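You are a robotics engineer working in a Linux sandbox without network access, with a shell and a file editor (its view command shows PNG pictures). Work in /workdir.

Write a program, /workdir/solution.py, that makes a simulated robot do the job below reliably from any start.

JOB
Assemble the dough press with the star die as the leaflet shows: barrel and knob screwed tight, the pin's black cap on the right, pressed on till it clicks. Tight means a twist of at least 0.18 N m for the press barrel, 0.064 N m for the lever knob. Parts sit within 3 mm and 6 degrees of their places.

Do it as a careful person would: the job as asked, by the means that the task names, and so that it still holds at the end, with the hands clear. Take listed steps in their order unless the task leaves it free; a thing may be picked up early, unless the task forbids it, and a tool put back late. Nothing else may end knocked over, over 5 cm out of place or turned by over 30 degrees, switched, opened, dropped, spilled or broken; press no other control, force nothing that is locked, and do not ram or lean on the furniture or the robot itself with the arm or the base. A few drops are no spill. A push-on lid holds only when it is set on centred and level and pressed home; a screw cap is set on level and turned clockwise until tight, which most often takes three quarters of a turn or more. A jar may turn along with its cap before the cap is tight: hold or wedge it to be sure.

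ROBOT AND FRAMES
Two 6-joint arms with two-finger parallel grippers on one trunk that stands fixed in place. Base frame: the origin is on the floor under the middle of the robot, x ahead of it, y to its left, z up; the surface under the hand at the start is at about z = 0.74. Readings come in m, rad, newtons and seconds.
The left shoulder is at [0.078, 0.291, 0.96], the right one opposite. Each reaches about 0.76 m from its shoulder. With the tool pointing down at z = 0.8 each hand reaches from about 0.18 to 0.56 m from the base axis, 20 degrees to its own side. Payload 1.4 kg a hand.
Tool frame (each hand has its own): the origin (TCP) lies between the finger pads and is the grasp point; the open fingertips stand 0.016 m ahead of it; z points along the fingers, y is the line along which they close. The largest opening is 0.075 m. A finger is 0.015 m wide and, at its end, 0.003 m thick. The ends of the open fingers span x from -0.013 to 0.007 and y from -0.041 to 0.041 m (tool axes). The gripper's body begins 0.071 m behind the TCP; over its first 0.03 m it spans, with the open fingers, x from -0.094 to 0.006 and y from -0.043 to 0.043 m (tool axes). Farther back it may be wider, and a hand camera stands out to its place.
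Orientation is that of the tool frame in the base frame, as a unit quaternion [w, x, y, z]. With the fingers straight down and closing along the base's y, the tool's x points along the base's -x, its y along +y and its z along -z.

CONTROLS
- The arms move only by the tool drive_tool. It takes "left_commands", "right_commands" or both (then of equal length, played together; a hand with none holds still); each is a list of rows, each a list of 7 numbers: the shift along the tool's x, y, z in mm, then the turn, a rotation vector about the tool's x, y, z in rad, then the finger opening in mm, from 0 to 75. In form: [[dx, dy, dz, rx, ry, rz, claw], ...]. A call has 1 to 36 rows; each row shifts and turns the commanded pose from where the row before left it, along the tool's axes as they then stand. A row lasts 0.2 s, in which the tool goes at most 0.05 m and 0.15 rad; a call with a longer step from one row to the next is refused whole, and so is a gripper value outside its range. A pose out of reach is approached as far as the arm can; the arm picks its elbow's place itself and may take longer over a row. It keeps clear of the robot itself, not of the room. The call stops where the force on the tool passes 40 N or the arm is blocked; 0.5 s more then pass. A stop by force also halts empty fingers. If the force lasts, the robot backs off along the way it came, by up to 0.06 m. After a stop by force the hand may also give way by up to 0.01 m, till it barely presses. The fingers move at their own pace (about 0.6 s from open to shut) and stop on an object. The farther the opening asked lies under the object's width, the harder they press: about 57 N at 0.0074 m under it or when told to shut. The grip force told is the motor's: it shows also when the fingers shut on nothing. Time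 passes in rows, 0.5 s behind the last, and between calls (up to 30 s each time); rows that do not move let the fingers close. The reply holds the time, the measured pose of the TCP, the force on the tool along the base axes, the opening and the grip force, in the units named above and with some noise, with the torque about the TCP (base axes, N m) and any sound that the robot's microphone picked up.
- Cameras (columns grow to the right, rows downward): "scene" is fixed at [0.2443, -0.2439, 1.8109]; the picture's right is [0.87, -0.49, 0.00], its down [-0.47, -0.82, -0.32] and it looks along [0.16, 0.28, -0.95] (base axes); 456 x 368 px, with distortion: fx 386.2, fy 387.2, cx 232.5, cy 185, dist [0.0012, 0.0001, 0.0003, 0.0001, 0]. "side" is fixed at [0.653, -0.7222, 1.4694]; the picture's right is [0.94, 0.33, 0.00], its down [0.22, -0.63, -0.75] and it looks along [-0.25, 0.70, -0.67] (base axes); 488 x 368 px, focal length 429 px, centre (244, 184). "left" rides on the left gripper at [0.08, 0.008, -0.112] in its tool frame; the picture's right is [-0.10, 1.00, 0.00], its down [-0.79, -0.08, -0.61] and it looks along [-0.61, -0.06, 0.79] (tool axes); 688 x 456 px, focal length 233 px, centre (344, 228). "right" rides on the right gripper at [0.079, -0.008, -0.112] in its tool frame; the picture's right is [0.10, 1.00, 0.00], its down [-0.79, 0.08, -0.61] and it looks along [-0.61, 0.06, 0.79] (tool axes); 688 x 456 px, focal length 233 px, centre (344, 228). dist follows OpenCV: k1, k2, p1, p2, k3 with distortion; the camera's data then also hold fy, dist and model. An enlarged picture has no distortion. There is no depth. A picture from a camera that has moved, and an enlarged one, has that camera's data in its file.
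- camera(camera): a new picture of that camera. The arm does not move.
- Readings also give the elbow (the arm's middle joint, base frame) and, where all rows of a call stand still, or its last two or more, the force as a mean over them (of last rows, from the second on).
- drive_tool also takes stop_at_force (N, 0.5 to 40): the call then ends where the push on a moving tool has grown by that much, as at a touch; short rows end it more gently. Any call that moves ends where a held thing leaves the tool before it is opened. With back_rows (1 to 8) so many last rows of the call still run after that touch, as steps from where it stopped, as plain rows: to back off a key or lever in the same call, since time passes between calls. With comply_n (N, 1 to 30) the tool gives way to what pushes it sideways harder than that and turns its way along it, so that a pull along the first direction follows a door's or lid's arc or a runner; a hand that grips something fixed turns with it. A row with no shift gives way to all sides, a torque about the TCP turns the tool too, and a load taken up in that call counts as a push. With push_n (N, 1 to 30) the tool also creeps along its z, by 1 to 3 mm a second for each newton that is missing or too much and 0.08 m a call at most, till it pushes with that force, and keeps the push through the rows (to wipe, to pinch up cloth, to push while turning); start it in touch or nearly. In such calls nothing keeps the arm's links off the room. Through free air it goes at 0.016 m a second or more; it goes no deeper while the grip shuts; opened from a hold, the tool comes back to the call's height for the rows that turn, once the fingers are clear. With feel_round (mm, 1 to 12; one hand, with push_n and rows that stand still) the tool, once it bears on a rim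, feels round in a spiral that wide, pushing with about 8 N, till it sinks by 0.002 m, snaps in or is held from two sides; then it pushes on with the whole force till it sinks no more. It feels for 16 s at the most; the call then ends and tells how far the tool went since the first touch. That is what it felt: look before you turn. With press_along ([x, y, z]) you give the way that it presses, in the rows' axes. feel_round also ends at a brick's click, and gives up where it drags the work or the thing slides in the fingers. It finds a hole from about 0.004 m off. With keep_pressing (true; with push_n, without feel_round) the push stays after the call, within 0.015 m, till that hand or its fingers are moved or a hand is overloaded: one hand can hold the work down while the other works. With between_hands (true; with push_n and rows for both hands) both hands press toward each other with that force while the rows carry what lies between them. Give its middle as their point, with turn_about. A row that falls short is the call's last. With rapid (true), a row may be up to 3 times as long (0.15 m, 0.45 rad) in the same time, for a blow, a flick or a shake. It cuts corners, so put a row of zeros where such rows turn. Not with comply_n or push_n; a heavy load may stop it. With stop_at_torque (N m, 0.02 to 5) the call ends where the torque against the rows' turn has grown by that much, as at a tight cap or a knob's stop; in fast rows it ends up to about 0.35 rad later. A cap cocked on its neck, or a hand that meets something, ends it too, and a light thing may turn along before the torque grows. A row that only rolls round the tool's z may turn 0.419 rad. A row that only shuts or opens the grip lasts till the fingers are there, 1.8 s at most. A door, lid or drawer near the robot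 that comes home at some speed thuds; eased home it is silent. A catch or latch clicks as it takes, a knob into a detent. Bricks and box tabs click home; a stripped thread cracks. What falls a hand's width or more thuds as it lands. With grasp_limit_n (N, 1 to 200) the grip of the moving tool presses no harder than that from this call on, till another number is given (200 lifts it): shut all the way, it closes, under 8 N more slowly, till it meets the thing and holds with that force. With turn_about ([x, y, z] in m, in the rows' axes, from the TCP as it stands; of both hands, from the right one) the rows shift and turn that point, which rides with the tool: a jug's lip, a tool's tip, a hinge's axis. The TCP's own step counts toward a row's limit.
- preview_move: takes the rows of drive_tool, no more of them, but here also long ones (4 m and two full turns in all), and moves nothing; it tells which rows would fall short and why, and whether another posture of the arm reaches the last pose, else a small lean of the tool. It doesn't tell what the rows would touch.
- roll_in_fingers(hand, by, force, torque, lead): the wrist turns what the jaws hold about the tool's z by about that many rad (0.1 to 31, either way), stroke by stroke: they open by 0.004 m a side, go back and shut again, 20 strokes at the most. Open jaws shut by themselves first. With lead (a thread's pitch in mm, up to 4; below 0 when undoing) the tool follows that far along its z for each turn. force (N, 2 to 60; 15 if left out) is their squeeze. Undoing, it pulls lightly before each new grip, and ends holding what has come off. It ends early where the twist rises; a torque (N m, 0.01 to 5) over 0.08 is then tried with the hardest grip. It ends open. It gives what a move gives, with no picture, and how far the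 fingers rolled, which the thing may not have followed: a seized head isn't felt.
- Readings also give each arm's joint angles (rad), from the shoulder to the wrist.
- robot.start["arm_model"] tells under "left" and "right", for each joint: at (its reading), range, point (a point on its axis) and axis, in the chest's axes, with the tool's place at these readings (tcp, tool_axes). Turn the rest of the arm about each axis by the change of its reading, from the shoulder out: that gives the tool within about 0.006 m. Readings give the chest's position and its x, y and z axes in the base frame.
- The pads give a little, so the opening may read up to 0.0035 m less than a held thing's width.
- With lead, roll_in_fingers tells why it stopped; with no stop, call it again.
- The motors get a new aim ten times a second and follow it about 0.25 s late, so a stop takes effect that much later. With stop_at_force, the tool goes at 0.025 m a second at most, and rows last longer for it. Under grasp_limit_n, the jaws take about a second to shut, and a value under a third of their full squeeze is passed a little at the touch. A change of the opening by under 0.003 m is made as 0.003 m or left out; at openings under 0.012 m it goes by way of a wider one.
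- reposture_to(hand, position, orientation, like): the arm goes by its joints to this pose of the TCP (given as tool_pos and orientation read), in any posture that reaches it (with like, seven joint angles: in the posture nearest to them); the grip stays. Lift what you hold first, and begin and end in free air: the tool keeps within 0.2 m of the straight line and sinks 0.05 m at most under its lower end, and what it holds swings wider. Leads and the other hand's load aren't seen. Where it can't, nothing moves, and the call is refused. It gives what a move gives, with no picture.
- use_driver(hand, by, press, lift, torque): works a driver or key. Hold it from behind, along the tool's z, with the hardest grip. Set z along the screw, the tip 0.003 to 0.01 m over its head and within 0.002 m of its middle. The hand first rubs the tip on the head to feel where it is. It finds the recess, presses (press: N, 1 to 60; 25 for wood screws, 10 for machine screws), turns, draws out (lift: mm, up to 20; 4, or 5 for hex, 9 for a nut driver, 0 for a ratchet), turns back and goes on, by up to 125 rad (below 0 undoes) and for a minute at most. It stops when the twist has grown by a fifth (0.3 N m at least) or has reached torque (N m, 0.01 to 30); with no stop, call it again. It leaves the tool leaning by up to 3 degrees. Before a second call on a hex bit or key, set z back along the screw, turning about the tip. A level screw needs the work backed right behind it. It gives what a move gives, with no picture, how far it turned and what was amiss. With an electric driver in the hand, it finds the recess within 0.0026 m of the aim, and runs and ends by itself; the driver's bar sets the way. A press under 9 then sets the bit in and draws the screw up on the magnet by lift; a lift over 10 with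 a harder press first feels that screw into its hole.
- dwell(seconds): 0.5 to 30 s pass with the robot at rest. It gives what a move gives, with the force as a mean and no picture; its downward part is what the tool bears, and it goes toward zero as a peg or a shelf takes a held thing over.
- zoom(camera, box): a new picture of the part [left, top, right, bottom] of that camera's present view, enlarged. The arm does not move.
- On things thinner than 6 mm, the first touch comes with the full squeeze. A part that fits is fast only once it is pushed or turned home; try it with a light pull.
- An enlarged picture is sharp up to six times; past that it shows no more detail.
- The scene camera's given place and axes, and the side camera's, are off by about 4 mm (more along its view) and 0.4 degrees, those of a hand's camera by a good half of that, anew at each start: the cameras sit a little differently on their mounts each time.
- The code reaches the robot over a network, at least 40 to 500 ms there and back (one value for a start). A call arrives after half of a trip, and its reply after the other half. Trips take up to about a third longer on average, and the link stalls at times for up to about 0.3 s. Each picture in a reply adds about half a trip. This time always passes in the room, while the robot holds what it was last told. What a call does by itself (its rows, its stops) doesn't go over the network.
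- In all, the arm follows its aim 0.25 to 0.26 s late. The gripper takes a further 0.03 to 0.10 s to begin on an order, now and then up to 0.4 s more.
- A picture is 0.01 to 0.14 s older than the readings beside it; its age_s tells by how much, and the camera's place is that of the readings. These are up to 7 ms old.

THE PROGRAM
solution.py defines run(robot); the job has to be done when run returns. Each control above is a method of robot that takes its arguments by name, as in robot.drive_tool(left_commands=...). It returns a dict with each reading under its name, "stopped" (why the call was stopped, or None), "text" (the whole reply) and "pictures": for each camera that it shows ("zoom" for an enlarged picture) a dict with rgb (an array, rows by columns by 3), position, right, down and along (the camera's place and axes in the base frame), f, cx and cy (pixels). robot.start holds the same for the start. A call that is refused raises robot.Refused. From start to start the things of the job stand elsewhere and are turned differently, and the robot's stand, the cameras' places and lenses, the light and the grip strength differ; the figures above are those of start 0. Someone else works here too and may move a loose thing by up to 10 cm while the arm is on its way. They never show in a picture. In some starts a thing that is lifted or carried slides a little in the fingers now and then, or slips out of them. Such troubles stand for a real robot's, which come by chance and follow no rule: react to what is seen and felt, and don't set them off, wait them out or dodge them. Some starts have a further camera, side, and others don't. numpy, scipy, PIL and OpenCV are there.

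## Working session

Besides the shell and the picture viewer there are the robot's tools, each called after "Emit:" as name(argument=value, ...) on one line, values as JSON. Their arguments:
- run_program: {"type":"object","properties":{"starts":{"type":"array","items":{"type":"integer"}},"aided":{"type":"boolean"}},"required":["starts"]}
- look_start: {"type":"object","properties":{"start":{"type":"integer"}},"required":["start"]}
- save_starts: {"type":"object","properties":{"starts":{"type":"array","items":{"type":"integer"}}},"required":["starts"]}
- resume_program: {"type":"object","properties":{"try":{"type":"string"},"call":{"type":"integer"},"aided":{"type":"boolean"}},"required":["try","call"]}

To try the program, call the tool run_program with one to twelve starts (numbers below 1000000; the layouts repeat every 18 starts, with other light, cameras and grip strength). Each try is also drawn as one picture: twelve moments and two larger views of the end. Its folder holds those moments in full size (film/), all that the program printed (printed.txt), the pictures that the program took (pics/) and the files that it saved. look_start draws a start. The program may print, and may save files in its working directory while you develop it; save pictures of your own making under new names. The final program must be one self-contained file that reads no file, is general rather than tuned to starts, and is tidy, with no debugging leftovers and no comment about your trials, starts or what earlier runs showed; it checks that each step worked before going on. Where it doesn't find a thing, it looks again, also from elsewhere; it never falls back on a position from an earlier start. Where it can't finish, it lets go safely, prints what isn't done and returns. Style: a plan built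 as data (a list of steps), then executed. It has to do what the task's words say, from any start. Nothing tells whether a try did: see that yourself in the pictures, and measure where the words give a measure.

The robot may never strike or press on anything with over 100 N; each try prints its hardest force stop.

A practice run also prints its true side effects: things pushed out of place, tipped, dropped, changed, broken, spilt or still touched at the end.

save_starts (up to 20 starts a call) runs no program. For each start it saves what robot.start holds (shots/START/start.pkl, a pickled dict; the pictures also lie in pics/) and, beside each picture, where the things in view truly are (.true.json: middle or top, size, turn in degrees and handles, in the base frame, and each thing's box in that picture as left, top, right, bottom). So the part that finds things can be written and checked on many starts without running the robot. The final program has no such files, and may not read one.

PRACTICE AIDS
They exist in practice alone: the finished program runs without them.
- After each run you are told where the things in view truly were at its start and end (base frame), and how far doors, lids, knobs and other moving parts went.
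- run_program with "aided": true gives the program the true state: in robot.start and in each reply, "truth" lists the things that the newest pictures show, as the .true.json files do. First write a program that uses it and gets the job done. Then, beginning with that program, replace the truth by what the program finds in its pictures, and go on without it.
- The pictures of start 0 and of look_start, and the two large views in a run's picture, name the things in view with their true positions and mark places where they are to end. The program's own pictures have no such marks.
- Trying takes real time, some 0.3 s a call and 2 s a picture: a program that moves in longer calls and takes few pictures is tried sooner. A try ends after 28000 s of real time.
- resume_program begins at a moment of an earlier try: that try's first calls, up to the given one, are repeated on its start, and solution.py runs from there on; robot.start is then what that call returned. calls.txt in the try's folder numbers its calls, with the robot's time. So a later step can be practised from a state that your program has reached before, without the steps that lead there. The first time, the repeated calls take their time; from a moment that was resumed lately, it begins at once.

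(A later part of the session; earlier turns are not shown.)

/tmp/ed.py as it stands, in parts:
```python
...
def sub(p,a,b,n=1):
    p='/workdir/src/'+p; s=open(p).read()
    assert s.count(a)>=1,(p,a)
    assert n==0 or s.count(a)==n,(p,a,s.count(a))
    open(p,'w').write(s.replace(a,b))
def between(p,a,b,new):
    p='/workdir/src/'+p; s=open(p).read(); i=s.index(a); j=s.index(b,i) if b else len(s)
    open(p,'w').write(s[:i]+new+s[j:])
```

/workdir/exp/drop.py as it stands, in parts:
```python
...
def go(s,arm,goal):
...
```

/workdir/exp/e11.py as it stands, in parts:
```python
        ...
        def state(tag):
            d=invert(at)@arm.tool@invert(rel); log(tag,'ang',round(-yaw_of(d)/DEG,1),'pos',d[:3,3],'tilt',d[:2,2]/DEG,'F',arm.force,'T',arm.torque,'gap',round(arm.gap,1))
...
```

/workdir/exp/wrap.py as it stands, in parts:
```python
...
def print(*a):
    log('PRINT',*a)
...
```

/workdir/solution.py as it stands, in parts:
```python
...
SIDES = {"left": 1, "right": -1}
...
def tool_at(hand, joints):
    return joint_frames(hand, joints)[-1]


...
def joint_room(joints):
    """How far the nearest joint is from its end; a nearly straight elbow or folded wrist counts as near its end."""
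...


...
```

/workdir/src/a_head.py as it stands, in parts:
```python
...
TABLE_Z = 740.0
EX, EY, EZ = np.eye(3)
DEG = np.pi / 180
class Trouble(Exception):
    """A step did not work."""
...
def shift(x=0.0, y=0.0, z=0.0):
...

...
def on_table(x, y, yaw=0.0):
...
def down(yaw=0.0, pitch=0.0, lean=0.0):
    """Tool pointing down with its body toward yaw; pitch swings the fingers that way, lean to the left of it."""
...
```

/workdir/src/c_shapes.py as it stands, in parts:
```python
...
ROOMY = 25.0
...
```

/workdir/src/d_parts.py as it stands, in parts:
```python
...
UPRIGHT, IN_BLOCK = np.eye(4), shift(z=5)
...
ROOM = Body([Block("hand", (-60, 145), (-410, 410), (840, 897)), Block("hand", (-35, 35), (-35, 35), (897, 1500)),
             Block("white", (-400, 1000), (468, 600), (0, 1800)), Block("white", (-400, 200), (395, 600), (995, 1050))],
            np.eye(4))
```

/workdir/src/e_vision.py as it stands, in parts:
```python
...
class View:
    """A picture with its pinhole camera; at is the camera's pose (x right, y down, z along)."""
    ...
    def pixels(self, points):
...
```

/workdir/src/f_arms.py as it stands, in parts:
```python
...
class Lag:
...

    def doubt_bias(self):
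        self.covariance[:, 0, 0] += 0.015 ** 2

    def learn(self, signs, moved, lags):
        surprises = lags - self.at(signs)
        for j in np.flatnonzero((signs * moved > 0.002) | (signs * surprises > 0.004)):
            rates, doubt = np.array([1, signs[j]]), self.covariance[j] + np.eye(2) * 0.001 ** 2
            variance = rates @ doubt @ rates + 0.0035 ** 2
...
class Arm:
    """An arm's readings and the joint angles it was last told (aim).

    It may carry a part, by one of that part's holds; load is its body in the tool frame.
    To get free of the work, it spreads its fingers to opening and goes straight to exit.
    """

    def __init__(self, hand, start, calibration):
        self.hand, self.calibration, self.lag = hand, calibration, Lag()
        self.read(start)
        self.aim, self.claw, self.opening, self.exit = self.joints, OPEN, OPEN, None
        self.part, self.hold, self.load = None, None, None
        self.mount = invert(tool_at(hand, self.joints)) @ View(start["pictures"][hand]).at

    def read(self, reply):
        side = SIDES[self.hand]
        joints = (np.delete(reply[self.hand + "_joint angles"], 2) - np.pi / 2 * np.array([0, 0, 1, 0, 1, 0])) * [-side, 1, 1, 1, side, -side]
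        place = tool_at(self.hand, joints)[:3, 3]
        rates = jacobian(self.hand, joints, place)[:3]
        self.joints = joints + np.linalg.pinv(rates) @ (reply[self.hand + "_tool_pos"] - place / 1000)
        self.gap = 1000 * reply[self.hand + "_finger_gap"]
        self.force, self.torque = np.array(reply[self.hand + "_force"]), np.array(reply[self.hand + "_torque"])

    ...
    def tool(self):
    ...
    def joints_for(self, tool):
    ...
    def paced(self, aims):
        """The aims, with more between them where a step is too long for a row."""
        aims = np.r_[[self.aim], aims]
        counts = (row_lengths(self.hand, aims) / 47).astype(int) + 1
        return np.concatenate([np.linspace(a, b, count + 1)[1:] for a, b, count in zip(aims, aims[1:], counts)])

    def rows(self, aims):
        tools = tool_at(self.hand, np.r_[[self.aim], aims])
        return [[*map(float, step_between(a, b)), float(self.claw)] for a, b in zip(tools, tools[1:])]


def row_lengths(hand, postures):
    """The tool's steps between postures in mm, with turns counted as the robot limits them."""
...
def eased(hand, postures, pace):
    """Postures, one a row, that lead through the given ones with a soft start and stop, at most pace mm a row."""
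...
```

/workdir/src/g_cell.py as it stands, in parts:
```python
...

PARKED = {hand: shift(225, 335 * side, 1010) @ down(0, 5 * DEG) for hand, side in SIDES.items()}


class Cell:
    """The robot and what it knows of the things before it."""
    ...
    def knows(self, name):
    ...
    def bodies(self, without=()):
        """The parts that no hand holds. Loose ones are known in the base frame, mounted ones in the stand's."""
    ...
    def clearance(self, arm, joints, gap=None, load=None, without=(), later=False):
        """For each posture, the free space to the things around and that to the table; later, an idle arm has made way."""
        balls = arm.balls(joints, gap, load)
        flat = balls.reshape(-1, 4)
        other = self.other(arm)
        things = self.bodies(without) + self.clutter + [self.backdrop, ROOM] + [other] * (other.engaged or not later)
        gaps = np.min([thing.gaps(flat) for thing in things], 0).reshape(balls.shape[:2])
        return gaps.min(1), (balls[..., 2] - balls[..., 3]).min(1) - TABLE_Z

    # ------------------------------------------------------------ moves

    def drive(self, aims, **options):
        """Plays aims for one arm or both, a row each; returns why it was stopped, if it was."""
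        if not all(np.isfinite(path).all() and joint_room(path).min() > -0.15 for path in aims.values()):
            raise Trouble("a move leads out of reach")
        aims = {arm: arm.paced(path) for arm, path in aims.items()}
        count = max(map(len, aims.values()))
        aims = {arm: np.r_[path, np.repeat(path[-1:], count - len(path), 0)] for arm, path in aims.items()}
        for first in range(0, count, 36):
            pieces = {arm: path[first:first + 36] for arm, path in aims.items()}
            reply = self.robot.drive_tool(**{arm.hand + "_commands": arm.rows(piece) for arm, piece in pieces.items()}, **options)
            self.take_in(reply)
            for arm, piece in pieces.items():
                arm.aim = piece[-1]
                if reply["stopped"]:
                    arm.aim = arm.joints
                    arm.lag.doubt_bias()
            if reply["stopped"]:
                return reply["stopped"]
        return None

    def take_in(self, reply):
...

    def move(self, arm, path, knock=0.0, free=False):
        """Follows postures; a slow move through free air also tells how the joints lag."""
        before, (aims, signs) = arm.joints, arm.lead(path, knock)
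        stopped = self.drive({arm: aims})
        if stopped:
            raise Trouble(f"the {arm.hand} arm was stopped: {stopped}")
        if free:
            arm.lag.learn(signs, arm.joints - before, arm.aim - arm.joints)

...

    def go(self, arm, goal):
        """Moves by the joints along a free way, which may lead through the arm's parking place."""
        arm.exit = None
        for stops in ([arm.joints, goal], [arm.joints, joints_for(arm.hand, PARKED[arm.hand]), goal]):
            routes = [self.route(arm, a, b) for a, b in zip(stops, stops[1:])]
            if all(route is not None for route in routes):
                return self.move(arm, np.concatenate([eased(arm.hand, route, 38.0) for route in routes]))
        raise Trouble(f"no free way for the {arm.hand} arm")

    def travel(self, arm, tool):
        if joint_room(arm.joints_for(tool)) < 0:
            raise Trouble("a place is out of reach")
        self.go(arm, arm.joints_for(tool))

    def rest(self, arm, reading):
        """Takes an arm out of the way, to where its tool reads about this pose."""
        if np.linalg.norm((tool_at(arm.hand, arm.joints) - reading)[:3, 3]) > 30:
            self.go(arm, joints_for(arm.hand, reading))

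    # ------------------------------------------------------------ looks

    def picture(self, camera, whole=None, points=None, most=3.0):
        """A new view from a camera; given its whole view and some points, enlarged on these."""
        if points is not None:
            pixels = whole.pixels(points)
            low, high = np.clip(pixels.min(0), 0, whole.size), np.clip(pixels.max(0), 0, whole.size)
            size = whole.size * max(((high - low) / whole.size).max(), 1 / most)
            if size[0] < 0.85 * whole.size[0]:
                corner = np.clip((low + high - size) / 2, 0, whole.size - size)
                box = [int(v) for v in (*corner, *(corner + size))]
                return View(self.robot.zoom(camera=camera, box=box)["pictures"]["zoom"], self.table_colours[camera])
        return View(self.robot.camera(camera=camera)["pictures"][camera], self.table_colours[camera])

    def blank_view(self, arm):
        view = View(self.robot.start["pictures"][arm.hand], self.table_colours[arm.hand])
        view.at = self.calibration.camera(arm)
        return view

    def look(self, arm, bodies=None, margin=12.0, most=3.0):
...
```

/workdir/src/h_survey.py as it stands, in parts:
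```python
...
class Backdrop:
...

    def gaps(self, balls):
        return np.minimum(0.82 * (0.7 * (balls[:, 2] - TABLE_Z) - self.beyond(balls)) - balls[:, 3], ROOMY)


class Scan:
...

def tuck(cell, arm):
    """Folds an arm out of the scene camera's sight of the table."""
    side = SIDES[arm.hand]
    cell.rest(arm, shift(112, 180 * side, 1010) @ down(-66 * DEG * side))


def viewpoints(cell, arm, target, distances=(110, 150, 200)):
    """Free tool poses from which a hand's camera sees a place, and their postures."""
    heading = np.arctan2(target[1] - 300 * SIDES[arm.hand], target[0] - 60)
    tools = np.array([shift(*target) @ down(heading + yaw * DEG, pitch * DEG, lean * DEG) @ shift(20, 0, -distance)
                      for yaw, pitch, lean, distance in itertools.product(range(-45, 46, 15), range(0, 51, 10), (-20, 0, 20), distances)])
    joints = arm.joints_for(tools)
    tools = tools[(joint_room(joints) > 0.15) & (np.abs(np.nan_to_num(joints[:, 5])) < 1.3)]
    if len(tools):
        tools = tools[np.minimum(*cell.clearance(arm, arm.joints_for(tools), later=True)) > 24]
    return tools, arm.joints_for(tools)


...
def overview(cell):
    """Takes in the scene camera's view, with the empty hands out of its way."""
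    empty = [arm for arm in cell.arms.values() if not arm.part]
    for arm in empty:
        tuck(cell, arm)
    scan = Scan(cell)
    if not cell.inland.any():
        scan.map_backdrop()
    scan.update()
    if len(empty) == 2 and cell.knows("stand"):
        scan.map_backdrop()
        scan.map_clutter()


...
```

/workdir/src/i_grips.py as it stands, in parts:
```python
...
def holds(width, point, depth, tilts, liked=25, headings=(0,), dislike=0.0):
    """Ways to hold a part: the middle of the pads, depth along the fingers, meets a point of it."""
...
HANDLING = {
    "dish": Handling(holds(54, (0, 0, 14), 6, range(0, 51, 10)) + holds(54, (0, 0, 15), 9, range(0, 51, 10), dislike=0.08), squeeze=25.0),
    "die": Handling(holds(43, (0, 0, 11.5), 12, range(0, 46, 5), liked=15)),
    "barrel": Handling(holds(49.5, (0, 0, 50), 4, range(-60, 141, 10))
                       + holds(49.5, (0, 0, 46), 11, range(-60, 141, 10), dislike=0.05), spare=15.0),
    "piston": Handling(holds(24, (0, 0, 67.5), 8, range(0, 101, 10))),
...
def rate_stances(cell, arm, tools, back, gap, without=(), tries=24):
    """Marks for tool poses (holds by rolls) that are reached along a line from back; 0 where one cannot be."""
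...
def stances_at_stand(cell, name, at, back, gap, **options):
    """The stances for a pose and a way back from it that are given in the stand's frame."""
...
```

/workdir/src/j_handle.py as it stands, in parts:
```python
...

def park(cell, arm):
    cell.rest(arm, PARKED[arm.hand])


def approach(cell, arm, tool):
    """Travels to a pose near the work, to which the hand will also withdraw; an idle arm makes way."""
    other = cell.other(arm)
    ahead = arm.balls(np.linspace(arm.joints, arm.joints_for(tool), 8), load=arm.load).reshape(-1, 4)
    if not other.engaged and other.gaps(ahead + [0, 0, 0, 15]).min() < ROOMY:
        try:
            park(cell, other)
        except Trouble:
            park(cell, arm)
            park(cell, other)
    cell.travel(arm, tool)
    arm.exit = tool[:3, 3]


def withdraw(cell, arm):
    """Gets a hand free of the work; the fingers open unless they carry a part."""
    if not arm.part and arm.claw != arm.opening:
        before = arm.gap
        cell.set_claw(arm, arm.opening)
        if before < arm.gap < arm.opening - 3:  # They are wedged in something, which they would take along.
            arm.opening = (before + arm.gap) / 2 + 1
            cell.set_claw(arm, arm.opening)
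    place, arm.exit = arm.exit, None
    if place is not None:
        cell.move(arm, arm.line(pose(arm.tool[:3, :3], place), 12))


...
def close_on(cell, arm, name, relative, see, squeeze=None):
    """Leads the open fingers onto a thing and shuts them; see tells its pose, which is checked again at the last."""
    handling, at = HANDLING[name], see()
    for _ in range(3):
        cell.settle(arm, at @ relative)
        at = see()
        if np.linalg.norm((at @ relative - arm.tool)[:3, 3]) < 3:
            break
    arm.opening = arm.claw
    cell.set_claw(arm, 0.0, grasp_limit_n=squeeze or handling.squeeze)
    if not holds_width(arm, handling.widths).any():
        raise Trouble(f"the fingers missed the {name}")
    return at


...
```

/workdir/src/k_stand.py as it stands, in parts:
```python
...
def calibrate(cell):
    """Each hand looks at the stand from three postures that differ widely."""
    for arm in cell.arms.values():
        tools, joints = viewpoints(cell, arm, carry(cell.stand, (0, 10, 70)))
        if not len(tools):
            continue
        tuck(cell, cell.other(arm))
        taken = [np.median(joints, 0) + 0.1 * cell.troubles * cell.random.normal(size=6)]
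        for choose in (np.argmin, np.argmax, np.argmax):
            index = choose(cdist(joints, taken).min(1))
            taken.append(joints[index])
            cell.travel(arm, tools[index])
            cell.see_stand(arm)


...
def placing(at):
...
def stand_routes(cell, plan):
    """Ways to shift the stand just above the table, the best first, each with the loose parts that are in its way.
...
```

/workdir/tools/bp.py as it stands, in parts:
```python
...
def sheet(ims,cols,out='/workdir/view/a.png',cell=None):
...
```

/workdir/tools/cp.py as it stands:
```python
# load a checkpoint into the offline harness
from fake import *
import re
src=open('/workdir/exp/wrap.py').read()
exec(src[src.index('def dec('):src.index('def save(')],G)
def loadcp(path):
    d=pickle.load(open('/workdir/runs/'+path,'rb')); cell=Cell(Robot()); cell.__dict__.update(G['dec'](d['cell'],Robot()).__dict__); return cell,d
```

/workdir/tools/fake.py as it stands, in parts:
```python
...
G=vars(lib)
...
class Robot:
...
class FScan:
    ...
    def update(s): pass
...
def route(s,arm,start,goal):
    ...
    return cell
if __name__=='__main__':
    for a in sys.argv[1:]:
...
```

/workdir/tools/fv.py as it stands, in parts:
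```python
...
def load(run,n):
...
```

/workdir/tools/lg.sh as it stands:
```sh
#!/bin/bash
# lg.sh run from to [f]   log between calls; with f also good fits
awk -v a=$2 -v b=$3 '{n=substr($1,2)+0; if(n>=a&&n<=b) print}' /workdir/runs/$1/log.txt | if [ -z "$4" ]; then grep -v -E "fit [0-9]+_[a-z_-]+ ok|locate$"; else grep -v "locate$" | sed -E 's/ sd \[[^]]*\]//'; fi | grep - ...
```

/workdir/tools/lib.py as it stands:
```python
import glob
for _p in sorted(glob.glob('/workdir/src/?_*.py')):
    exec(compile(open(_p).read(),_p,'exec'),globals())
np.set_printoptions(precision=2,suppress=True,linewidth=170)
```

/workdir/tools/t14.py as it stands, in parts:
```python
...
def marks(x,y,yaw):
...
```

```bash
cd /workdir; tools/lg.sh 032_start8 395 470 | head -70; cat > tools/t20.py <<'E'
from cp import *
cell,d=loadcp('032_start8/tp_426.pkl')
print(placing(cell.stand)*[1,1,1/DEG],[ (a.hand,a.part,a.hold,a.engaged,a.tool[:3,3].round()) for a in cell.arms.values()])
back=np.array([35.0,0,25])
def t(): return stances_at_stand(cell,'post',UPRIGHT,back,HANDLING['post'].wide,hand='right').marks[1].round(2)
print(t()); e=cell.arms['left'].exit; cell.arms['left'].exit=None; print(t())
for yaw in (-120,-112,-105,-97,-90,-82,-75):
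  print(yaw,end=' ')
  for y in (-50,0,50,100,150):
    for x in (400,470,540):
      cell.calibration.state[42:]=x,y,yaw*DEG
      print(f'{t().max():.2f}',end=' ')
    print('|',end=' ')
  print()
E
tools/py t20.py
```

```text
[398 611s] slide left off [-2.6 -0.7 3.6]
[401 614s] slide left off [-1.9 0.8 9.3]
[402 618s] wiggle left off [0.8 2.3 7.6]
[406 623s] slide left off [2.2 1. 5.3]
[409 626s] slide left off [2.6 4.8 10.]
[410 630s] wiggle left off [0.9 5.1 7.7]
[414 634s] TROUBLE the pin does not go through advance_pin<insert_pin
[414 634s] PRINT trouble with 'push the pin in from the left': the pin does not go through
[421 646s] survey .. 
[422 646s] STEP 9 lay the lever in the slot cpu 28
[423 651s] look_from [-0.2 -28.5 187.] (-1, -0.50, 1) -> right 
[425 651s] inspect lever None .. -> (right, [0.7 -0.6 -0. 0.1 -0.1 -0.1]) 
[425 651s] true stand [477. 30. -86.] believed [471.09 18.85 -86.43] piston [0.5 -7.1 130.] lever [0.3 5. 184.]
[425 651s] STEP 10 push the pin in from the left cpu 28
[425 651s] plan_haul pin .. -> <pin left hold 6 mark 0.06 rest None> 
[426 654s] TROUBLE no way to hold the post best_stance<hold_post<insert_pin
[426 654s] PRINT trouble with 'push the pin in from the left': no way to hold the post
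[431 662s] survey .. 
[431 662s] plan_haul pin 
[431 662s] plan_haul pin -> <pin left hold 6 mark 0.57 rest [438. -295. 744.]> 
[440 696s] TRUE-MOVE pivot pin 6 mm to [420. -275. 755.] tilt 109
[441 698s] TRUE-MOVE pivot pin 12 mm to [415. -267. 748.] tilt 97
[442 698s] fit 0179_pin BAD sup 0.15 cov 0.32 n 237 f 493 moved [0.4 -1. 2.1 -0.6 0.1 0.3] sd [0.2 0.7 0.3 2.2 0.2 1.3] sight
[443 698s] fit 0180_pin BAD sup 0.15 cov 0.32 n 212 f 443 moved [1.9 -0.1 2.7 1.7 -0. -1.] sd [0.2 0.8 0.4 2. 0.2 1.2] sight
[443 698s] TROUBLE the pin is not where it was see_loose<put_down<set_aside<empty_hands<make_room<recover
[443 698s] put_down <pin left hold 6 mark 0.57 rest [438. -295. 744.]> 
[445 698s] TROUBLE no way to carry the stand place_stand<make_room<recover
[445 698s] PRINT trouble with 'push the pin in from the left': no way to carry the stand
[451 711s] survey .. 
[452 711s] STEP 10 push the pin in from the left cpu 34
[453 711s] plan_haul pin .. -> <pin left hold 9 mark 0.61 rest None> 
[456 720s] fit 0189_pin- BAD sup 0.00 cov 0.00 n 182 f 699 moved [0.3 0.2 -0. -0. 0. 0.] sd [1.7 2. 0.8 0.2 0.2 5.] sight
[457 720s] fit 0190_pin- BAD sup 0.03 cov 0.10 n 178 f 660 moved [-6. 6.8 -0. -0. -0. -0.] sd [0.8 0.8 0.8 0.2 0.2 13.] sight
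[457 720s] TROUBLE the pin is not where it was see_loose<close_on<pick<fetch<insert_pin
[457 720s] PRINT trouble with 'push the pin in from the left': the pin is not where it was
[464 732s] survey .. 
[465 732s] STEP 10 push the pin in from the left cpu 35
[466 732s] plan_haul pin .. -> <pin left hold 9 mark 0.58 rest None> 
[469 741s] fit 0195_pin- BAD sup 0.00 cov 0.00 n 182 f 699 moved [0.1 0.4 -0. -0. 0. 0.] sd [1.3 1.7 0.8 0.2 0.2 5.] sight
[470 741s] fit 0196_pin- BAD sup 0.03 cov 0.06 n 180 f 660 moved [-2. 9.2 -0. -0. -0. -0.] sd [1.2 1.1 0.8 0.2 0.2 13.] sight
[470 741s] TROUBLE the pin is not where it was see_loose<close_on<pick<fetch<insert_pin
[470 741s] PRINT trouble with 'push the pin in from the left': the pin is not where it was
[471.09  18.85 -86.43] [('left', 'pin', np.int64(6), True, array([536., 131., 918.])), ('right', None, np.int64(4), False, array([391.,  23., 980.]))]
[0. 0. 0. 0. 0. 0. 0. 0. 0. 0. 0. 0. 0. 0. 0. 0. 0. 0. 0. 0. 0. 0. 0. 0. 0. 0. 0.]
[0. 0. 0. 0. 0. 0. 0. 0. 0. 0. 0. 0. 0. 0. 0. 0. 0. 0. 0. 0. 0. 0. 0. 0. 0. 0. 0.]
-120 0.67 0.66 0.66 | 0.69 0.69 0.67 | 0.70 0.67 0.68 | 0.72 0.71 0.69 | 0.72 0.69 0.72 | 
-112 0.64 0.61 0.58 | 0.67 0.67 0.65 | 0.68 0.69 0.67 | 0.70 0.68 0.68 | 0.70 0.68 0.61 | 
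-105 0.52 0.50 0.46 | 0.65 0.61 0.55 | 0.67 0.66 0.64 | 0.67 0.68 0.58 | 0.69 0.69 0.46 | 
-97 0.39 0.00 0.00 | 0.49 0.45 0.42 | 0.59 0.57 0.50 | 0.67 0.65 0.39 | 0.68 0.66 0.00 | 
-90 0.00 0.00 0.00 | 0.39 0.00 0.00 | 0.48 0.44 0.00 | 0.59 0.54 0.00 | 0.67 0.52 0.00 | 
-82 0.00 0.00 0.00 | 0.00 0.00 0.00 | 0.00 0.00 0.00 | 0.45 0.39 0.00 | 0.53 0.00 0.00 | 
-75 0.00 0.00 0.00 | 0.00 0.00 0.00 | 0.00 0.00 0.00 | 0.00 0.00 0.00 | 0.42 0.00 0.00 | 
```

```bash
cd /workdir; cat > tools/t20.py <<'E'
from cp import *
cell,d=loadcp('032_start8/tp_445.pkl')
print(placing(cell.stand)*[1,1,1/DEG],[ (a.hand,a.part,a.hold,a.engaged,a.tool[:3,3].round()) for a in cell.arms.values()],list(cell.loose),list(cell.mounted))
back=np.array([35.0,0,25])
def t(): return stances_at_stand(cell,'post',UPRIGHT,back,HANDLING['post'].wide,hand='right').marks.max()>0
routes=stand_routes(cell,t)
for c,p,b in routes: print(c,p[-1]*[1,1,1/DEG],b)
path=routes[0][1]; handling=HANDLING['stand']
tools = np.array([on_table(*place) for place in path])[None] @ handling.holds[:, None]
for wo in (['stand'],['stand',*cell.mounted]):
  for arm in cell.arms.values():
    m=rate_stances(cell, arm, tools, handling.lift * EZ, handling.wide, wo, len(path))
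    print(arm.hand,m[:,0].round(2),m[:,-1].round(2),sep='\n')
E
tools/py t20.py
```

```text
[471.09  18.85 -86.43] [('left', None, np.int64(6), False, array([ 367., -260.,  790.])), ('right', None, np.int64(4), False, array([ 220., -342., 1008.]))] ['block', 'cap', 'knob', 'noodle die'] ['dish', 'die', 'barrel', 'piston', 'lever']
0.3152352056514822 [ 470.    0. -101.] []
0.4528304372888564 [470.   0. -97.] []
0.568553858199826 [470. -10. -97.] []
0.6729479651445951 [480.   0. -97.] []
left
[0. 0. 0. 0. 0. 0. 0. 0. 0. 0. 0. 0. 0. 0. 0. 0. 0. 0. 0. 0. 0. 0. 0. 0. 0. 0. 0. 0. 0. 0. 0. 0. 0. 0. 0. 0.]
[0. 0. 0. 0. 0. 0. 0. 0. 0. 0. 0. 0. 0. 0. 0. 0. 0. 0. 0. 0. 0. 0. 0. 0. 0. 0. 0. 0. 0. 0. 0. 0. 0. 0. 0. 0.]
right
[0. 0. 0. 0. 0. 0. 0. 0. 0. 0. 0. 0. 0. 0. 0. 0. 0. 0. 0. 0. 0. 0. 0. 0. 0. 0. 0. 0. 0. 0. 0. 0. 0. 0. 0. 0.]
[0.   0.   0.   0.   0.   0.   0.   0.   0.   0.   0.   0.   0.   0.   0.   0.73 0.   0.72 0.   0.   0.   0.   0.   0.   0.   0.   0.   0.   0.   0.   0.   0.   0.
 0.   0.   0.  ]
left
[0.   0.46 0.   0.   0.   0.   0.   0.   0.   0.   0.   0.   0.   0.   0.55 0.   0.56 0.   0.   0.   0.   0.   0.   0.   0.   0.   0.   0.   0.   0.   0.69 0.   0.8
 0.   0.8  0.  ]
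[0.   0.   0.   0.   0.   0.   0.   0.   0.   0.   0.   0.   0.   0.   0.   0.   0.   0.   0.   0.   0.   0.   0.   0.   0.   0.   0.   0.   0.   0.   0.69 0.   0.82
 0.   0.82 0.  ]
right
[0.   0.   0.   0.   0.   0.   0.   0.   0.   0.   0.   0.   0.   0.   0.   0.   0.   0.55 0.   0.   0.   0.   0.   0.   0.   0.   0.   0.   0.   0.   0.58 0.   0.8
 0.   0.8  0.  ]
[0.   0.   0.   0.   0.   0.   0.   0.   0.   0.   0.   0.   0.   0.   0.   0.76 0.   0.75 0.   0.   0.   0.   0.   0.   0.   0.   0.   0.   0.   0.   0.57 0.   0.78
 0.   0.78 0.  ]
```

```bash
cd /workdir; for r in runs/03[0-3]_*; do echo "== $r: $(grep -E 'STEP|TRUE-MOVE|carry_stand|TROUBLE' $r/log.txt | awk '/STEP/{s=$4} /carry_stand/{printf "carry@%s ",s} /TROUBLE/{printf "T@%s ",s} /TRUE-MOVE/{for(i=1;i<=NF;i++) if($i=="mm" && $(i-1)>=20) printf "%s%s:%s@%s ",$(i-3),$(i-2),$(i-1),s}' | cut -c1-400)"; done; grep -E "true stand" runs/032_start8/log.txt | cut -c1-60
```

```text
== runs/030_start0: catchdish:50@3 T@7 
== runs/030_start2: carry@2 catchdish:50@3 T@9 T@9 T@9 T@9 T@9 T@9 T@9 
== runs/030_start5: carry@2 catchdish:53@3 T@5 leverknob:65@10 pressstand:27@10 catchdish:30@10 stardie:28@10 presspiston:29@10 presslever:33@10 pivotpin:21@10 pressbarrel:27@10 pincap:32@10 T@11 T@11 T@11 T@11 T@11 T@11 T@11 
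== runs/030_start7: carry@2 catchdish:53@3 pressstand:53@7 catchdish:72@7 stardie:58@7 presspiston:47@7 pressbarrel:52@7 T@7 pressstand:128@7 catchdish:121@7 stardie:122@7 presspiston:133@7 pressbarrel:129@7 catchdish:166@7 stardie:169@7 presspiston:169@7 pressbarrel:169@7 carry@7 
== runs/031_start1: carry@2 carry@2 catchdish:50@3 
== runs/031_start3: carry@2 carry@2 catchdish:50@3 T@13 
== runs/031_start6: carry@2 carry@2 catchdish:50@3 
== runs/031_start8: carry@2 T@3 catchdish:54@3 T@4 T@9 T@9 T@9 T@9 T@9 T@9 T@9 T@9 
== runs/032_start10: carry@3 catchdish:53@4 T@9 pincap:59@11 pincap:41@11 T@11 T@11 T@11 T@11 T@11 T@11 T@11 
== runs/032_start11: carry@3 catchdish:47@4 
== runs/032_start8: pressstand:62@1 T@1 catchdish:50@4 T@10 T@10 T@10 T@10 T@10 T@10 T@10 T@10 
== runs/032_start9: carry@3 catchdish:53@4 pincap:57@11 T@11 
== runs/033_start0: T@4 colourbox:28@5 T@5 T@6 pressstand:27@6 pressstand:108@6 catchdish:122@6 presslever:67@6 pressstand:37@6 T@7 T@8 T@9 T@10 T@11 
== runs/033_start11: carry@3 T@4 leverknob:44@4 T@5 T@6 pincap:73@7 T@7 presspiston:45@7 pincap:71@7 T@8 T@9 T@10 T@11 pressstand:80@11 
== runs/033_start2: carry@3 T@4 leverknob:712@4 T@5 T@6 T@7 T@8 T@9 T@10 T@11 pressbarrel:114@11 
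== runs/033_start5: carry@3 T@4 T@5 T@6 T@7 pincap:48@8 T@8 pincap:20@8 T@9 T@10 pivotpin:40@10 T@11 pressbarrel:48@11 
== runs/033_start7: carry@3 T@4 leverknob:723@4 leverknob:433@4 leverknob:215@4 T@5 T@6 T@7 T@7 presspiston:28@8 T@8 T@9 T@10 T@11 T@11 
== runs/033_start9: pressstand:59@1 T@1 carry@3 T@4 T@4 T@4 pressbarrel:24@4 leverknob:156@4 pressbarrel:23@4 T@5 T@5 T@6 T@7 T@8 T@9 T@10 pivotpin:21@10 T@11 
[18 7s]   true stand [415.  34. -86.] believed [406.08  25.8
[49 68s]   true stand [477.  32. -88.] believed [470.33  23.
[54 73s]   true stand [477.  32. -88.] believed [470.33  23.
[56 73s]   true stand [477.  32. -88.] believed [470.33  23.
[91 126s]   true stand [477.  32. -88.] believed [468.53  23
[116 159s]   true stand [477.  32. -88.] believed [469.19  2
[144 199s]   true stand [476.  33. -87.] believed [469.    2
[208 327s]   true stand [475.  32. -85.] believed [469.07  2
[242 376s]   true stand [475.  32. -85.] believed [468.02  2
[283 431s]   true stand [475.  32. -85.] believed [468.04  2
[425 651s]   true stand [477.  30. -86.] believed [471.09  1
```

```bash
cd /workdir; cp -r src /tmp/src_before_A; cat > /tmp/e1.py <<'E'
import sys; sys.path.insert(0,'/workdir/tools')
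from ed import *
# --- A: the other arm as an obstacle, realigning
sub('f_arms','''    def gaps(self, balls):
        """The free space between each ball and this arm."""
        own = self.balls(self.joints, load=self.load)[0]
''','''    def gaps(self, balls, joints=None):
        """The free space between each ball and this arm, as it stands or in another posture."""
        own = self.balls(self.joints if joints is None else joints, load=self.load)[0]
''')
sub('f_arms','''    def doubt_bias(self):
        self.covariance[:, 0, 0] += 0.015 ** 2
''','''    def doubt_bias(self):
        self.covariance[:, 0, 0] += 0.015 ** 2

    def forget_bias(self):
        self.state[:, 0], self.covariance[:, 0], self.covariance[:, :, 0] = 0, 0, 0
        self.covariance[:, 0, 0] = 0.006 ** 2
''')
sub('f_arms','''    """An arm's readings and the joint angles it was last told (aim).

''','''    """An arm's readings and the joint angles it was last told (aim), which are only roughly known while it is adrift.

''')
sub('f_arms','''        self.part, self.hold, self.load = None, None, None
''','''        self.part, self.hold, self.load, self.adrift = None, None, None, True
''')
sub('f_arms','''        side = SIDES[self.hand]
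        joints = (np.delete(reply[self.hand + "_joint angles"], 2) - ''','''        side, self.readings = SIDES[self.hand], reply[self.hand + "_joint angles"]
        joints = (np.delete(self.readings, 2) - ''')
between('f_arms','''        aims = np.r_[[self.aim], aims]
        counts''','''    def rows(''','''        aims = np.r_[[self.aim], aims]
        while (counts := (row_lengths(self.hand, aims) / 49).astype(int) + 1).max() > 1:
            aims = np.concatenate([aims[:1]] + [np.linspace(a, b, count + 1)[1:] for a, b, count in zip(aims, aims[1:], counts)])
        return aims[1:]

''')
between('g_cell','''        """For each posture, the free space to the things around''','''    # ------------------------------------------------------------ moves''','''        """For each posture, the free space to the things around and that to the table; later, an idle arm is parked."""
        balls, other = arm.balls(joints, gap, load), self.other(arm)
        flat = balls.reshape(-1, 4)
        gaps = [thing.gaps(flat) for thing in self.bodies(without) + self.clutter + [self.backdrop, ROOM]]
        gaps.append(other.gaps(flat, PARKED[other.hand] if later and not other.engaged else None))
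        return np.min(gaps, 0).reshape(balls.shape[:2]).min(1), (balls[..., 2] - balls[..., 3]).min(1) - TABLE_Z

''')
sub('g_cell','''PARKED = {hand: shift(225, 335 * side, 1010) @ down(0, 5 * DEG) for hand, side in SIDES.items()}
''','''# The postures in which an arm is out of the other one's way, and out of the scene camera's sight of the table.
PARKED = {hand: joints_for(hand, shift(225, 335 * side, 1010) @ down(0, 5 * DEG)) for hand, side in SIDES.items()}
TUCKED = {hand: joints_for(hand, shift(112, 180 * side, 1010) @ down(-66 * DEG * side)) for hand, side in SIDES.items()}
''')
sub('g_cell','''                    arm.aim = arm.joints
                    arm.lag.doubt_bias()
''','''                    arm.aim, arm.adrift = arm.joints, True
                    arm.lag.doubt_bias()
''')
sub('g_cell','''    def move(self, arm, path, knock=0.0, free=False):''','''    def realign(self, arm):
        """Tells an arm in free air to stay where it is, which makes its aim known exactly."""
        arm.aim, arm.adrift, tool = arm.joints, False, tool_at(arm.hand, arm.joints)
        with suppress(self.robot.Refused):
            self.take_in(self.robot.reposture_to(hand=arm.hand, position=(tool[:3, 3] / 1000).tolist(), like=list(arm.readings),
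                                                 orientation=np.roll(Rotation.from_matrix(tool[:3, :3]).as_quat(), 1).tolist()))
            arm.lag.forget_bias()

    def move(self, arm, path, knock=0.0, free=False):''')
between('g_cell','''    def go(self, arm, goal):''','''    # ------------------------------------------------------------ looks''','''    def go(self, arm, goal):
        """Moves by the joints along a free way, which may lead through the arm's parking place; a load goes slowly."""
        arm.exit = None
        if arm.adrift:
            self.realign(arm)
        if self.other(arm).gaps(arm.balls(goal, load=arm.load)[0]).min() > 0:
            for stops in ([arm.joints, goal], [arm.joints, PARKED[arm.hand], goal]):
                routes = [self.route(arm, a, b) for a, b in zip(stops, stops[1:])]
                if all(route is not None for route in routes):
                    self.move(arm, np.concatenate([eased(arm.hand, route, 18.0 if arm.part else 38.0) for route in routes]))
                    return self.check_arrival(arm)
        raise Trouble(f"no free way for the {arm.hand} arm")

    def check_arrival(self, arm):
        if np.abs(arm.aim - arm.joints).max() > 0.045:
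            self.realign(arm)
            raise Trouble(f"the {arm.hand} arm did not get where it was sent")

    def rest(self, arm, postures):
        """Takes an arm out of the way."""
        if np.abs(arm.joints - postures[arm.hand]).max() > 0.1:
            self.go(arm, postures[arm.hand])

    def travel(self, arm, tool):
        """Goes to a tool pose; an idle arm makes way."""
        goal, other = arm.joints_for(tool), self.other(arm)
        if joint_room(goal) < 0:
            raise Trouble("a place is out of reach")
        ahead = arm.balls(np.linspace(arm.joints, goal, 8), load=arm.load).reshape(-1, 4)
        if not other.engaged and other.gaps(ahead + [0, 0, 0, 15]).min() < ROOMY:
            try:
                self.rest(other, PARKED)
            except Trouble:
                self.rest(arm, PARKED)
                self.rest(other, PARKED)
        self.go(arm, goal)

''')
between('j_handle','def park(cell, arm):','def withdraw(','''def approach(cell, arm, tool):
    """Travels to a pose near the work, to which the hand will also withdraw."""
    cell.travel(arm, tool)
    arm.exit = tool[:3, 3]


''')
between('h_survey','def tuck(cell, arm):','def viewpoints(','')
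sub('h_survey','''    """Takes in the scene camera's view, with the empty hands out of its way."""
    empty = [arm for arm in cell.arms.values() if not arm.part]
    for arm in empty:
        tuck(cell, arm)
''','''    """Takes in the scene camera's view, with the hands out of its way."""
    for arm in sorted(cell.arms.values(), key=lambda arm: not arm.part):
        with suppress(Trouble):
            cell.rest(arm, PARKED if arm.part else TUCKED)
''')
sub('h_survey','if len(empty) == 2 and cell.knows("stand"):','if cell.knows("stand") and not any(arm.part for arm in cell.arms.values()):')
sub('k_stand','''        tuck(cell, cell.other(arm))
''','')
sub('m_plan','''        park(cell, arm)


# What''','''        cell.rest(arm, PARKED)


# What''')
sub('m_plan','            park(cell, arm)\n','            cell.rest(arm, PARKED)\n')
sub('l_steps','''    approach(cell, arm, tool)
    arm.exit = None
    return arm
''','''    cell.travel(arm, tool)
    return arm
''')
sub('j_handle','''        if np.linalg.norm((at @ relative - arm.tool)[:3, 3]) < 3:
            break
    arm.opening''','''        if np.linalg.norm((at @ relative - arm.tool)[:3, 3]) < 3:
            break
    if np.linalg.norm((at @ relative - arm.tool)[:3, 3]) > 6:
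        raise Trouble(f"the fingers do not get round the {name}")
    arm.opening''')
E
python3 /tmp/e1.py; cat tools/ed.py; grep -n "park(\|tuck(" src/* exp/drop.py exp/wrap.py tools/fake.py
```

```text
import sys
def sub(p,a,b,n=1):
    p='/workdir/src/'+p; s=open(p).read()
    assert s.count(a)>=1,(p,a)
    assert n==0 or s.count(a)==n,(p,a,s.count(a))
    open(p,'w').write(s.replace(a,b))
def between(p,a,b,new):
    p='/workdir/src/'+p; s=open(p).read(); i=s.index(a); j=s.index(b,i) if b else len(s)
    open(p,'w').write(s[:i]+new+s[j:])
src/h_survey.py:185:def tuck(cell, arm):
src/h_survey.py:210:        tuck(cell, arm)
src/j_handle.py:5:def park(cell, arm):
src/j_handle.py:15:            park(cell, other)
src/j_handle.py:17:            park(cell, arm)
src/j_handle.py:18:            park(cell, other)
src/k_stand.py:11:        tuck(cell, cell.other(arm))
src/m_plan.py:12:        park(cell, arm)
src/m_plan.py:57:            park(cell, arm)
exp/drop.py:42:        park(cell,arm)Traceback (most recent call last):
  File "/tmp/e1.py", line 4, in <module>
    sub('f_arms','''    def gaps(self, balls):
    ~~~^^^^^^^^^^^^^^^^^^^^^^^^^^^^^^^^^^^^^^^
            """The free space between each ball and this arm."""
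            ^^^^^^^^^^^^^^^^^^^^^^^^^^^^^^^^^^^^^^^^^^^^^^^^^^^^
    ...<3 lines>...
            own = self.balls(self.joints if joints is None else joints, load=self.load)[0]
            ^^^^^^^^^^^^^^^^^^^^^^^^^^^^^^^^^^^^^^^^^^^^^^^^^^^^^^^^^^^^^^^^^^^^^^^^^^^^^^
    ''')
    ^^^^
  File "/workdir/tools/ed.py", line 3, in sub
    p='/workdir/src/'+p; s=open(p).read()
                           ~~~~^^^
FileNotFoundError: [Errno 2] No such file or directory: '/workdir/src/f_arms'
```

```bash
cd /workdir; cat > tools/ed.py <<'E'
import sys,glob
def path(p): return glob.glob('/workdir/src/'+p+'*')[0] if not p.startswith('/') else p
def sub(p,a,b,n=1):
    p=path(p); s=open(p).read()
    assert s.count(a)>=1,(p,a)
    assert n==0 or s.count(a)==n,(p,a,s.count(a))
    open(p,'w').write(s.replace(a,b))
def between(p,a,b,new):
    p=path(p); s=open(p).read(); i=s.index(a); j=s.index(b,i) if b else len(s)
    open(p,'w').write(s[:i]+new+s[j:])
E
python3 /tmp/e1.py; sed -i 's/park(cell,arm)/cell.rest(arm,PARKED)/' exp/drop.py; grep -n "park(\|tuck(" src/* exp/drop.py; ls runs/033_*/drop_*; cat tools/bp.py
```

```text
runs/033_start0/drop_1_knob.pkl
runs/033_start0/drop_2_lever.pkl
runs/033_start0/drop_3_die.pkl
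runs/033_start0/drop_4_dish.pkl
runs/033_start0/drop_5_pin.pkl
runs/033_start11/drop_1_knob.pkl
runs/033_start11/drop_2_cap.pkl
runs/033_start11/drop_3_piston.pkl
runs/033_start11/drop_4_die.pkl
runs/033_start11/drop_5_dish.pkl
runs/033_start11/drop_6_pin.pkl
runs/033_start11/drop_7_barrel.pkl
runs/033_start2/drop_1_knob.pkl
runs/033_start2/drop_2_cap.pkl
runs/033_start2/drop_3_lever.pkl
runs/033_start2/drop_4_piston.pkl
runs/033_start2/drop_5_die.pkl
runs/033_start2/drop_6_dish.pkl
runs/033_start2/drop_7_pin.pkl
runs/033_start2/drop_8_barrel.pkl
runs/033_start5/drop_1_knob.pkl
runs/033_start5/drop_2_cap.pkl
runs/033_start5/drop_3_lever.pkl
runs/033_start5/drop_4_piston.pkl
runs/033_start5/drop_5_die.pkl
runs/033_start5/drop_6_dish.pkl
runs/033_start5/drop_7_pin.pkl
runs/033_start5/drop_8_barrel.pkl
runs/033_start7/drop_1_knob.pkl
runs/033_start7/drop_2_cap.pkl
runs/033_start7/drop_3_lever.pkl
runs/033_start7/drop_4_piston.pkl
runs/033_start7/drop_5_die.pkl
runs/033_start7/drop_6_dish.pkl
runs/033_start7/drop_7_pin.pkl
runs/033_start9/drop_1_knob.pkl
runs/033_start9/drop_2_knob.pkl
runs/033_start9/drop_3_knob.pkl
runs/033_start9/drop_4_cap.pkl
runs/033_start9/drop_5_lever.pkl
runs/033_start9/drop_6_piston.pkl
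runs/033_start9/drop_7_die.pkl
runs/033_start9/drop_8_dish.pkl
runs/033_start9/drop_9_pin.pkl
# helpers for offline work
from lib import *
import json,pickle
from PIL import Image
def loadpic(p):
    j=json.load(open(p.replace('.png','.json'))); j['rgb']=np.array(Image.open(p).convert('RGB')); return j
def truthT(t):
    T=turn(EZ,t['yaw']*DEG); T[:3,3]=np.array(t['centre'])*1000; T[2,3]=740; return T
def truth_of(s):
    st=pickle.load(open(f'/workdir/shots/{s}/start.pkl','rb'))
    T={}
    for f in glob.glob(f'/workdir/shots/{s}/pics/*.true.json'):
        for t in json.load(open(f))['things']: T[t['name']]=t
    return T
def campose(p): return pose(Rotation.from_matrix(np.array([p['right'],p['down'],p['along']]).T).as_matrix(),np.array(p['position'])*1000)
def draw(view,bodies,others=(),scale=2,crop=None,marks=True):
    im=cv2.resize(view.rgb,None,fx=scale,fy=scale,interpolation=cv2.INTER_CUBIC).clip(0,255).astype(np.uint8)
    for b in bodies:
        o=Outline(view,b,[x for x in list(bodies)+list(others) if x is not b],4,3.0)
        if not len(o.points): continue
        g,m=o.nearest(np.zeros(len(o.points)),1.5)
        for p,mm,w in zip(o.pixels,m,o.worth):
            c=((0,255,0) if w==1 else (0,255,255)) if mm>0.25 else (255,0,255)
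            cv2.circle(im,tuple(np.rint(((p+.5)*scale-.5)*16).astype(int)),14,c,-1,cv2.LINE_AA,4)
    if crop is not None:
        P=np.concatenate([view.pixels(b.corners()) for b in bodies]); lo=np.maximum(P.min(0)-crop,0)*scale; hi=np.minimum(P.max(0)+crop,view.size)*scale
        im=im[int(lo[1]):int(hi[1]),int(lo[0]):int(hi[0])]
    return im
def sheet(ims,cols,out='/workdir/view/a.png',cell=None):
    ims=[i for i in ims if i.size]
    if cell: ims=[cv2.resize(i,None,fx=min(cell[0]/i.shape[1],cell[1]/i.shape[0]),fy=min(cell[0]/i.shape[1],cell[1]/i.shape[0]),interpolation=cv2.INTER_AREA) for i in ims]
    w=max(i.shape[1] for i in ims);h=max(i.shape[0] for i in ims);rows=(len(ims)+cols-1)//cols
    M=np.zeros((h*rows,w*cols,3),np.uint8)
    for k,i in enumerate(ims): M[(k//cols)*h:(k//cols)*h+i.shape[0],(k%cols)*w:(k%cols)*w+i.shape[1]]=i
    Image.fromarray(M).save(out)
def read_pose(r,h):
    w,x,y,z=r[h+'_orientation']
    return pose(Rotation.from_quat([x,y,z,w]).as_matrix(),np.array(r[h+'_tool_pos'])*1000)
def v6(v): return np.array(v)*[1,1,1,1/DEG,1/DEG,1/DEG]
def raw_points(shapes,eye,step):
    return np.concatenate([e[0] for s in shapes for e in s.edges(eye,step)])
def fit_dims(make,dims,free,items,rounds=((10,5),(8,3),(6,2),(5,1.5),(4,1.2),(4,1)),prior=3.0):
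    """items: dicts with view, at, modes, others"""
    d=dict(dims)
    for reach,width in rounds:
        H=np.eye(len(free))/prior**2; b=np.array([(dims[k]-d[k])/prior**2 for k in free]); sup=[]
        for it in items:
            v=it['view']; sh=make(d)
            f=Fit([v],Body(sh,it['at']),it['modes'],it['others'],search=False); it['at']=f.at; sup.append(f.support)
            body=Body(sh,f.at); o=Outline(v,body,it['others'],reach)
            if len(o.points)<10: continue
            eye=carry(invert(f.at),v.eye); step=max(4*np.linalg.norm(body.corners().mean(0)-v.eye)/v.f[0],0.8)
            P0=raw_points(sh,eye,step)
            from scipy.spatial import cKDTree
            idx=cKDTree(P0).query(o.points)[1]
            J=[]
            for k in free:
                for eps in (1e-4,-1e-4):
                    P1=raw_points(make({**d,k:d[k]+eps}),eye,step)
                    if P1.shape==P0.shape and np.abs(P1-P0).max()<0.01: break
                else: P1=P0
                J.append(((v.pixels(carry(f.at,P1[idx]))-o.pixels)*o.normals).sum(1)/eps)
            J=np.array(J).T; R=o.rates(f.at,it['modes']); g,m=o.nearest(np.zeros(len(idx)),width); w=m*o.worth/(width*1.5)**2
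            Hrr=np.linalg.inv(R.T@(R*w[:,None])+np.eye(R.shape[1])*0.1); Hjr=J.T@(R*w[:,None])
            H+=J.T@(J*w[:,None])-Hjr@Hrr@Hjr.T; b+=J.T@(w*g)-Hjr@Hrr@(R.T@(w*g))
        x=np.linalg.solve(H,b)
        for k,dx in zip(free,x): d[k]+=dx*1.3
        print(round(np.mean(sup),3),{k:round(float(d[k]),2) for k in free})
    print('sd',dict(zip(free,np.sqrt(np.diag(np.linalg.inv(H))).round(2).tolist())))
    return d
def loadfit(p):
    d=pickle.load(open(p,'rb')); v=View.__new__(View); v.rgb=d['rgb'].astype(np.float32); v.at,v.f,v.centre,v.table=d['at'],d['f'],d['centre'],d['table']; v.size=np.array(v.rgb.shape[1::-1])
    d['view']=v; d['others']=[Body(hand_shapes(n[1]) if isinstance(n,tuple) else SHAPES[n],at) for n,at in d['others']]; d['path']=p
    return d
```

```bash
cd /workdir; cat > tools/dr.py <<'E'
from cp import *
def loaddrop(p):
    d=pickle.load(open(p,'rb')); cell=Cell(Robot()); cell.__dict__.update(G['dec'](d['cell'],Robot()).__dict__)
    for a in cell.arms.values(): a.adrift=False
    vs=[]
    for x in d['views']:
        v=View.__new__(View); v.rgb=x['rgb'].astype(np.float32); v.at,v.f,v.centre,v.table,v.hand=x['at'],x['f'],x['centre'],x['table'],x['hand']; v.size=np.array(v.rgb.shape[1::-1]); vs.append(v)
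    d['cell'],d['views']=cell,vs; return d
def crop(v,c,r,size=220):
    p=v.pixels(c); k=r*v.f[0]/np.linalg.norm(c-v.eye)
    M=np.array([[size/2/k,0,size/2-p[0]*size/2/k],[0,size/2/k,size/2-p[1]*size/2/k]])
    return cv2.warpAffine(v.rgb,M,(size,size),flags=cv2.INTER_CUBIC).clip(0,255).astype(np.uint8)
if __name__=='__main__':
    ims=[]
    for name in sys.argv[1:]:
      for p in sorted(glob.glob(f'/workdir/runs/033_*/drop_*_{name}.pkl')):
        d=loaddrop(p); 
        if len(d['views'])<3: continue
        row=[crop(v,d['centre'],30) for v in d['views'][1:]]
        cv2.putText(row[0],f"{p.split('/')[-2][4:]} {d['truth']['tilt']}",(3,14),0,0.5,(255,255,0),1)
        ims+=(row+[np.zeros((220,220,3),np.uint8)]*5)[:5]
    sheet(ims,10)
E
tools/py dr.py knob cap
```

```text
(no output)
```

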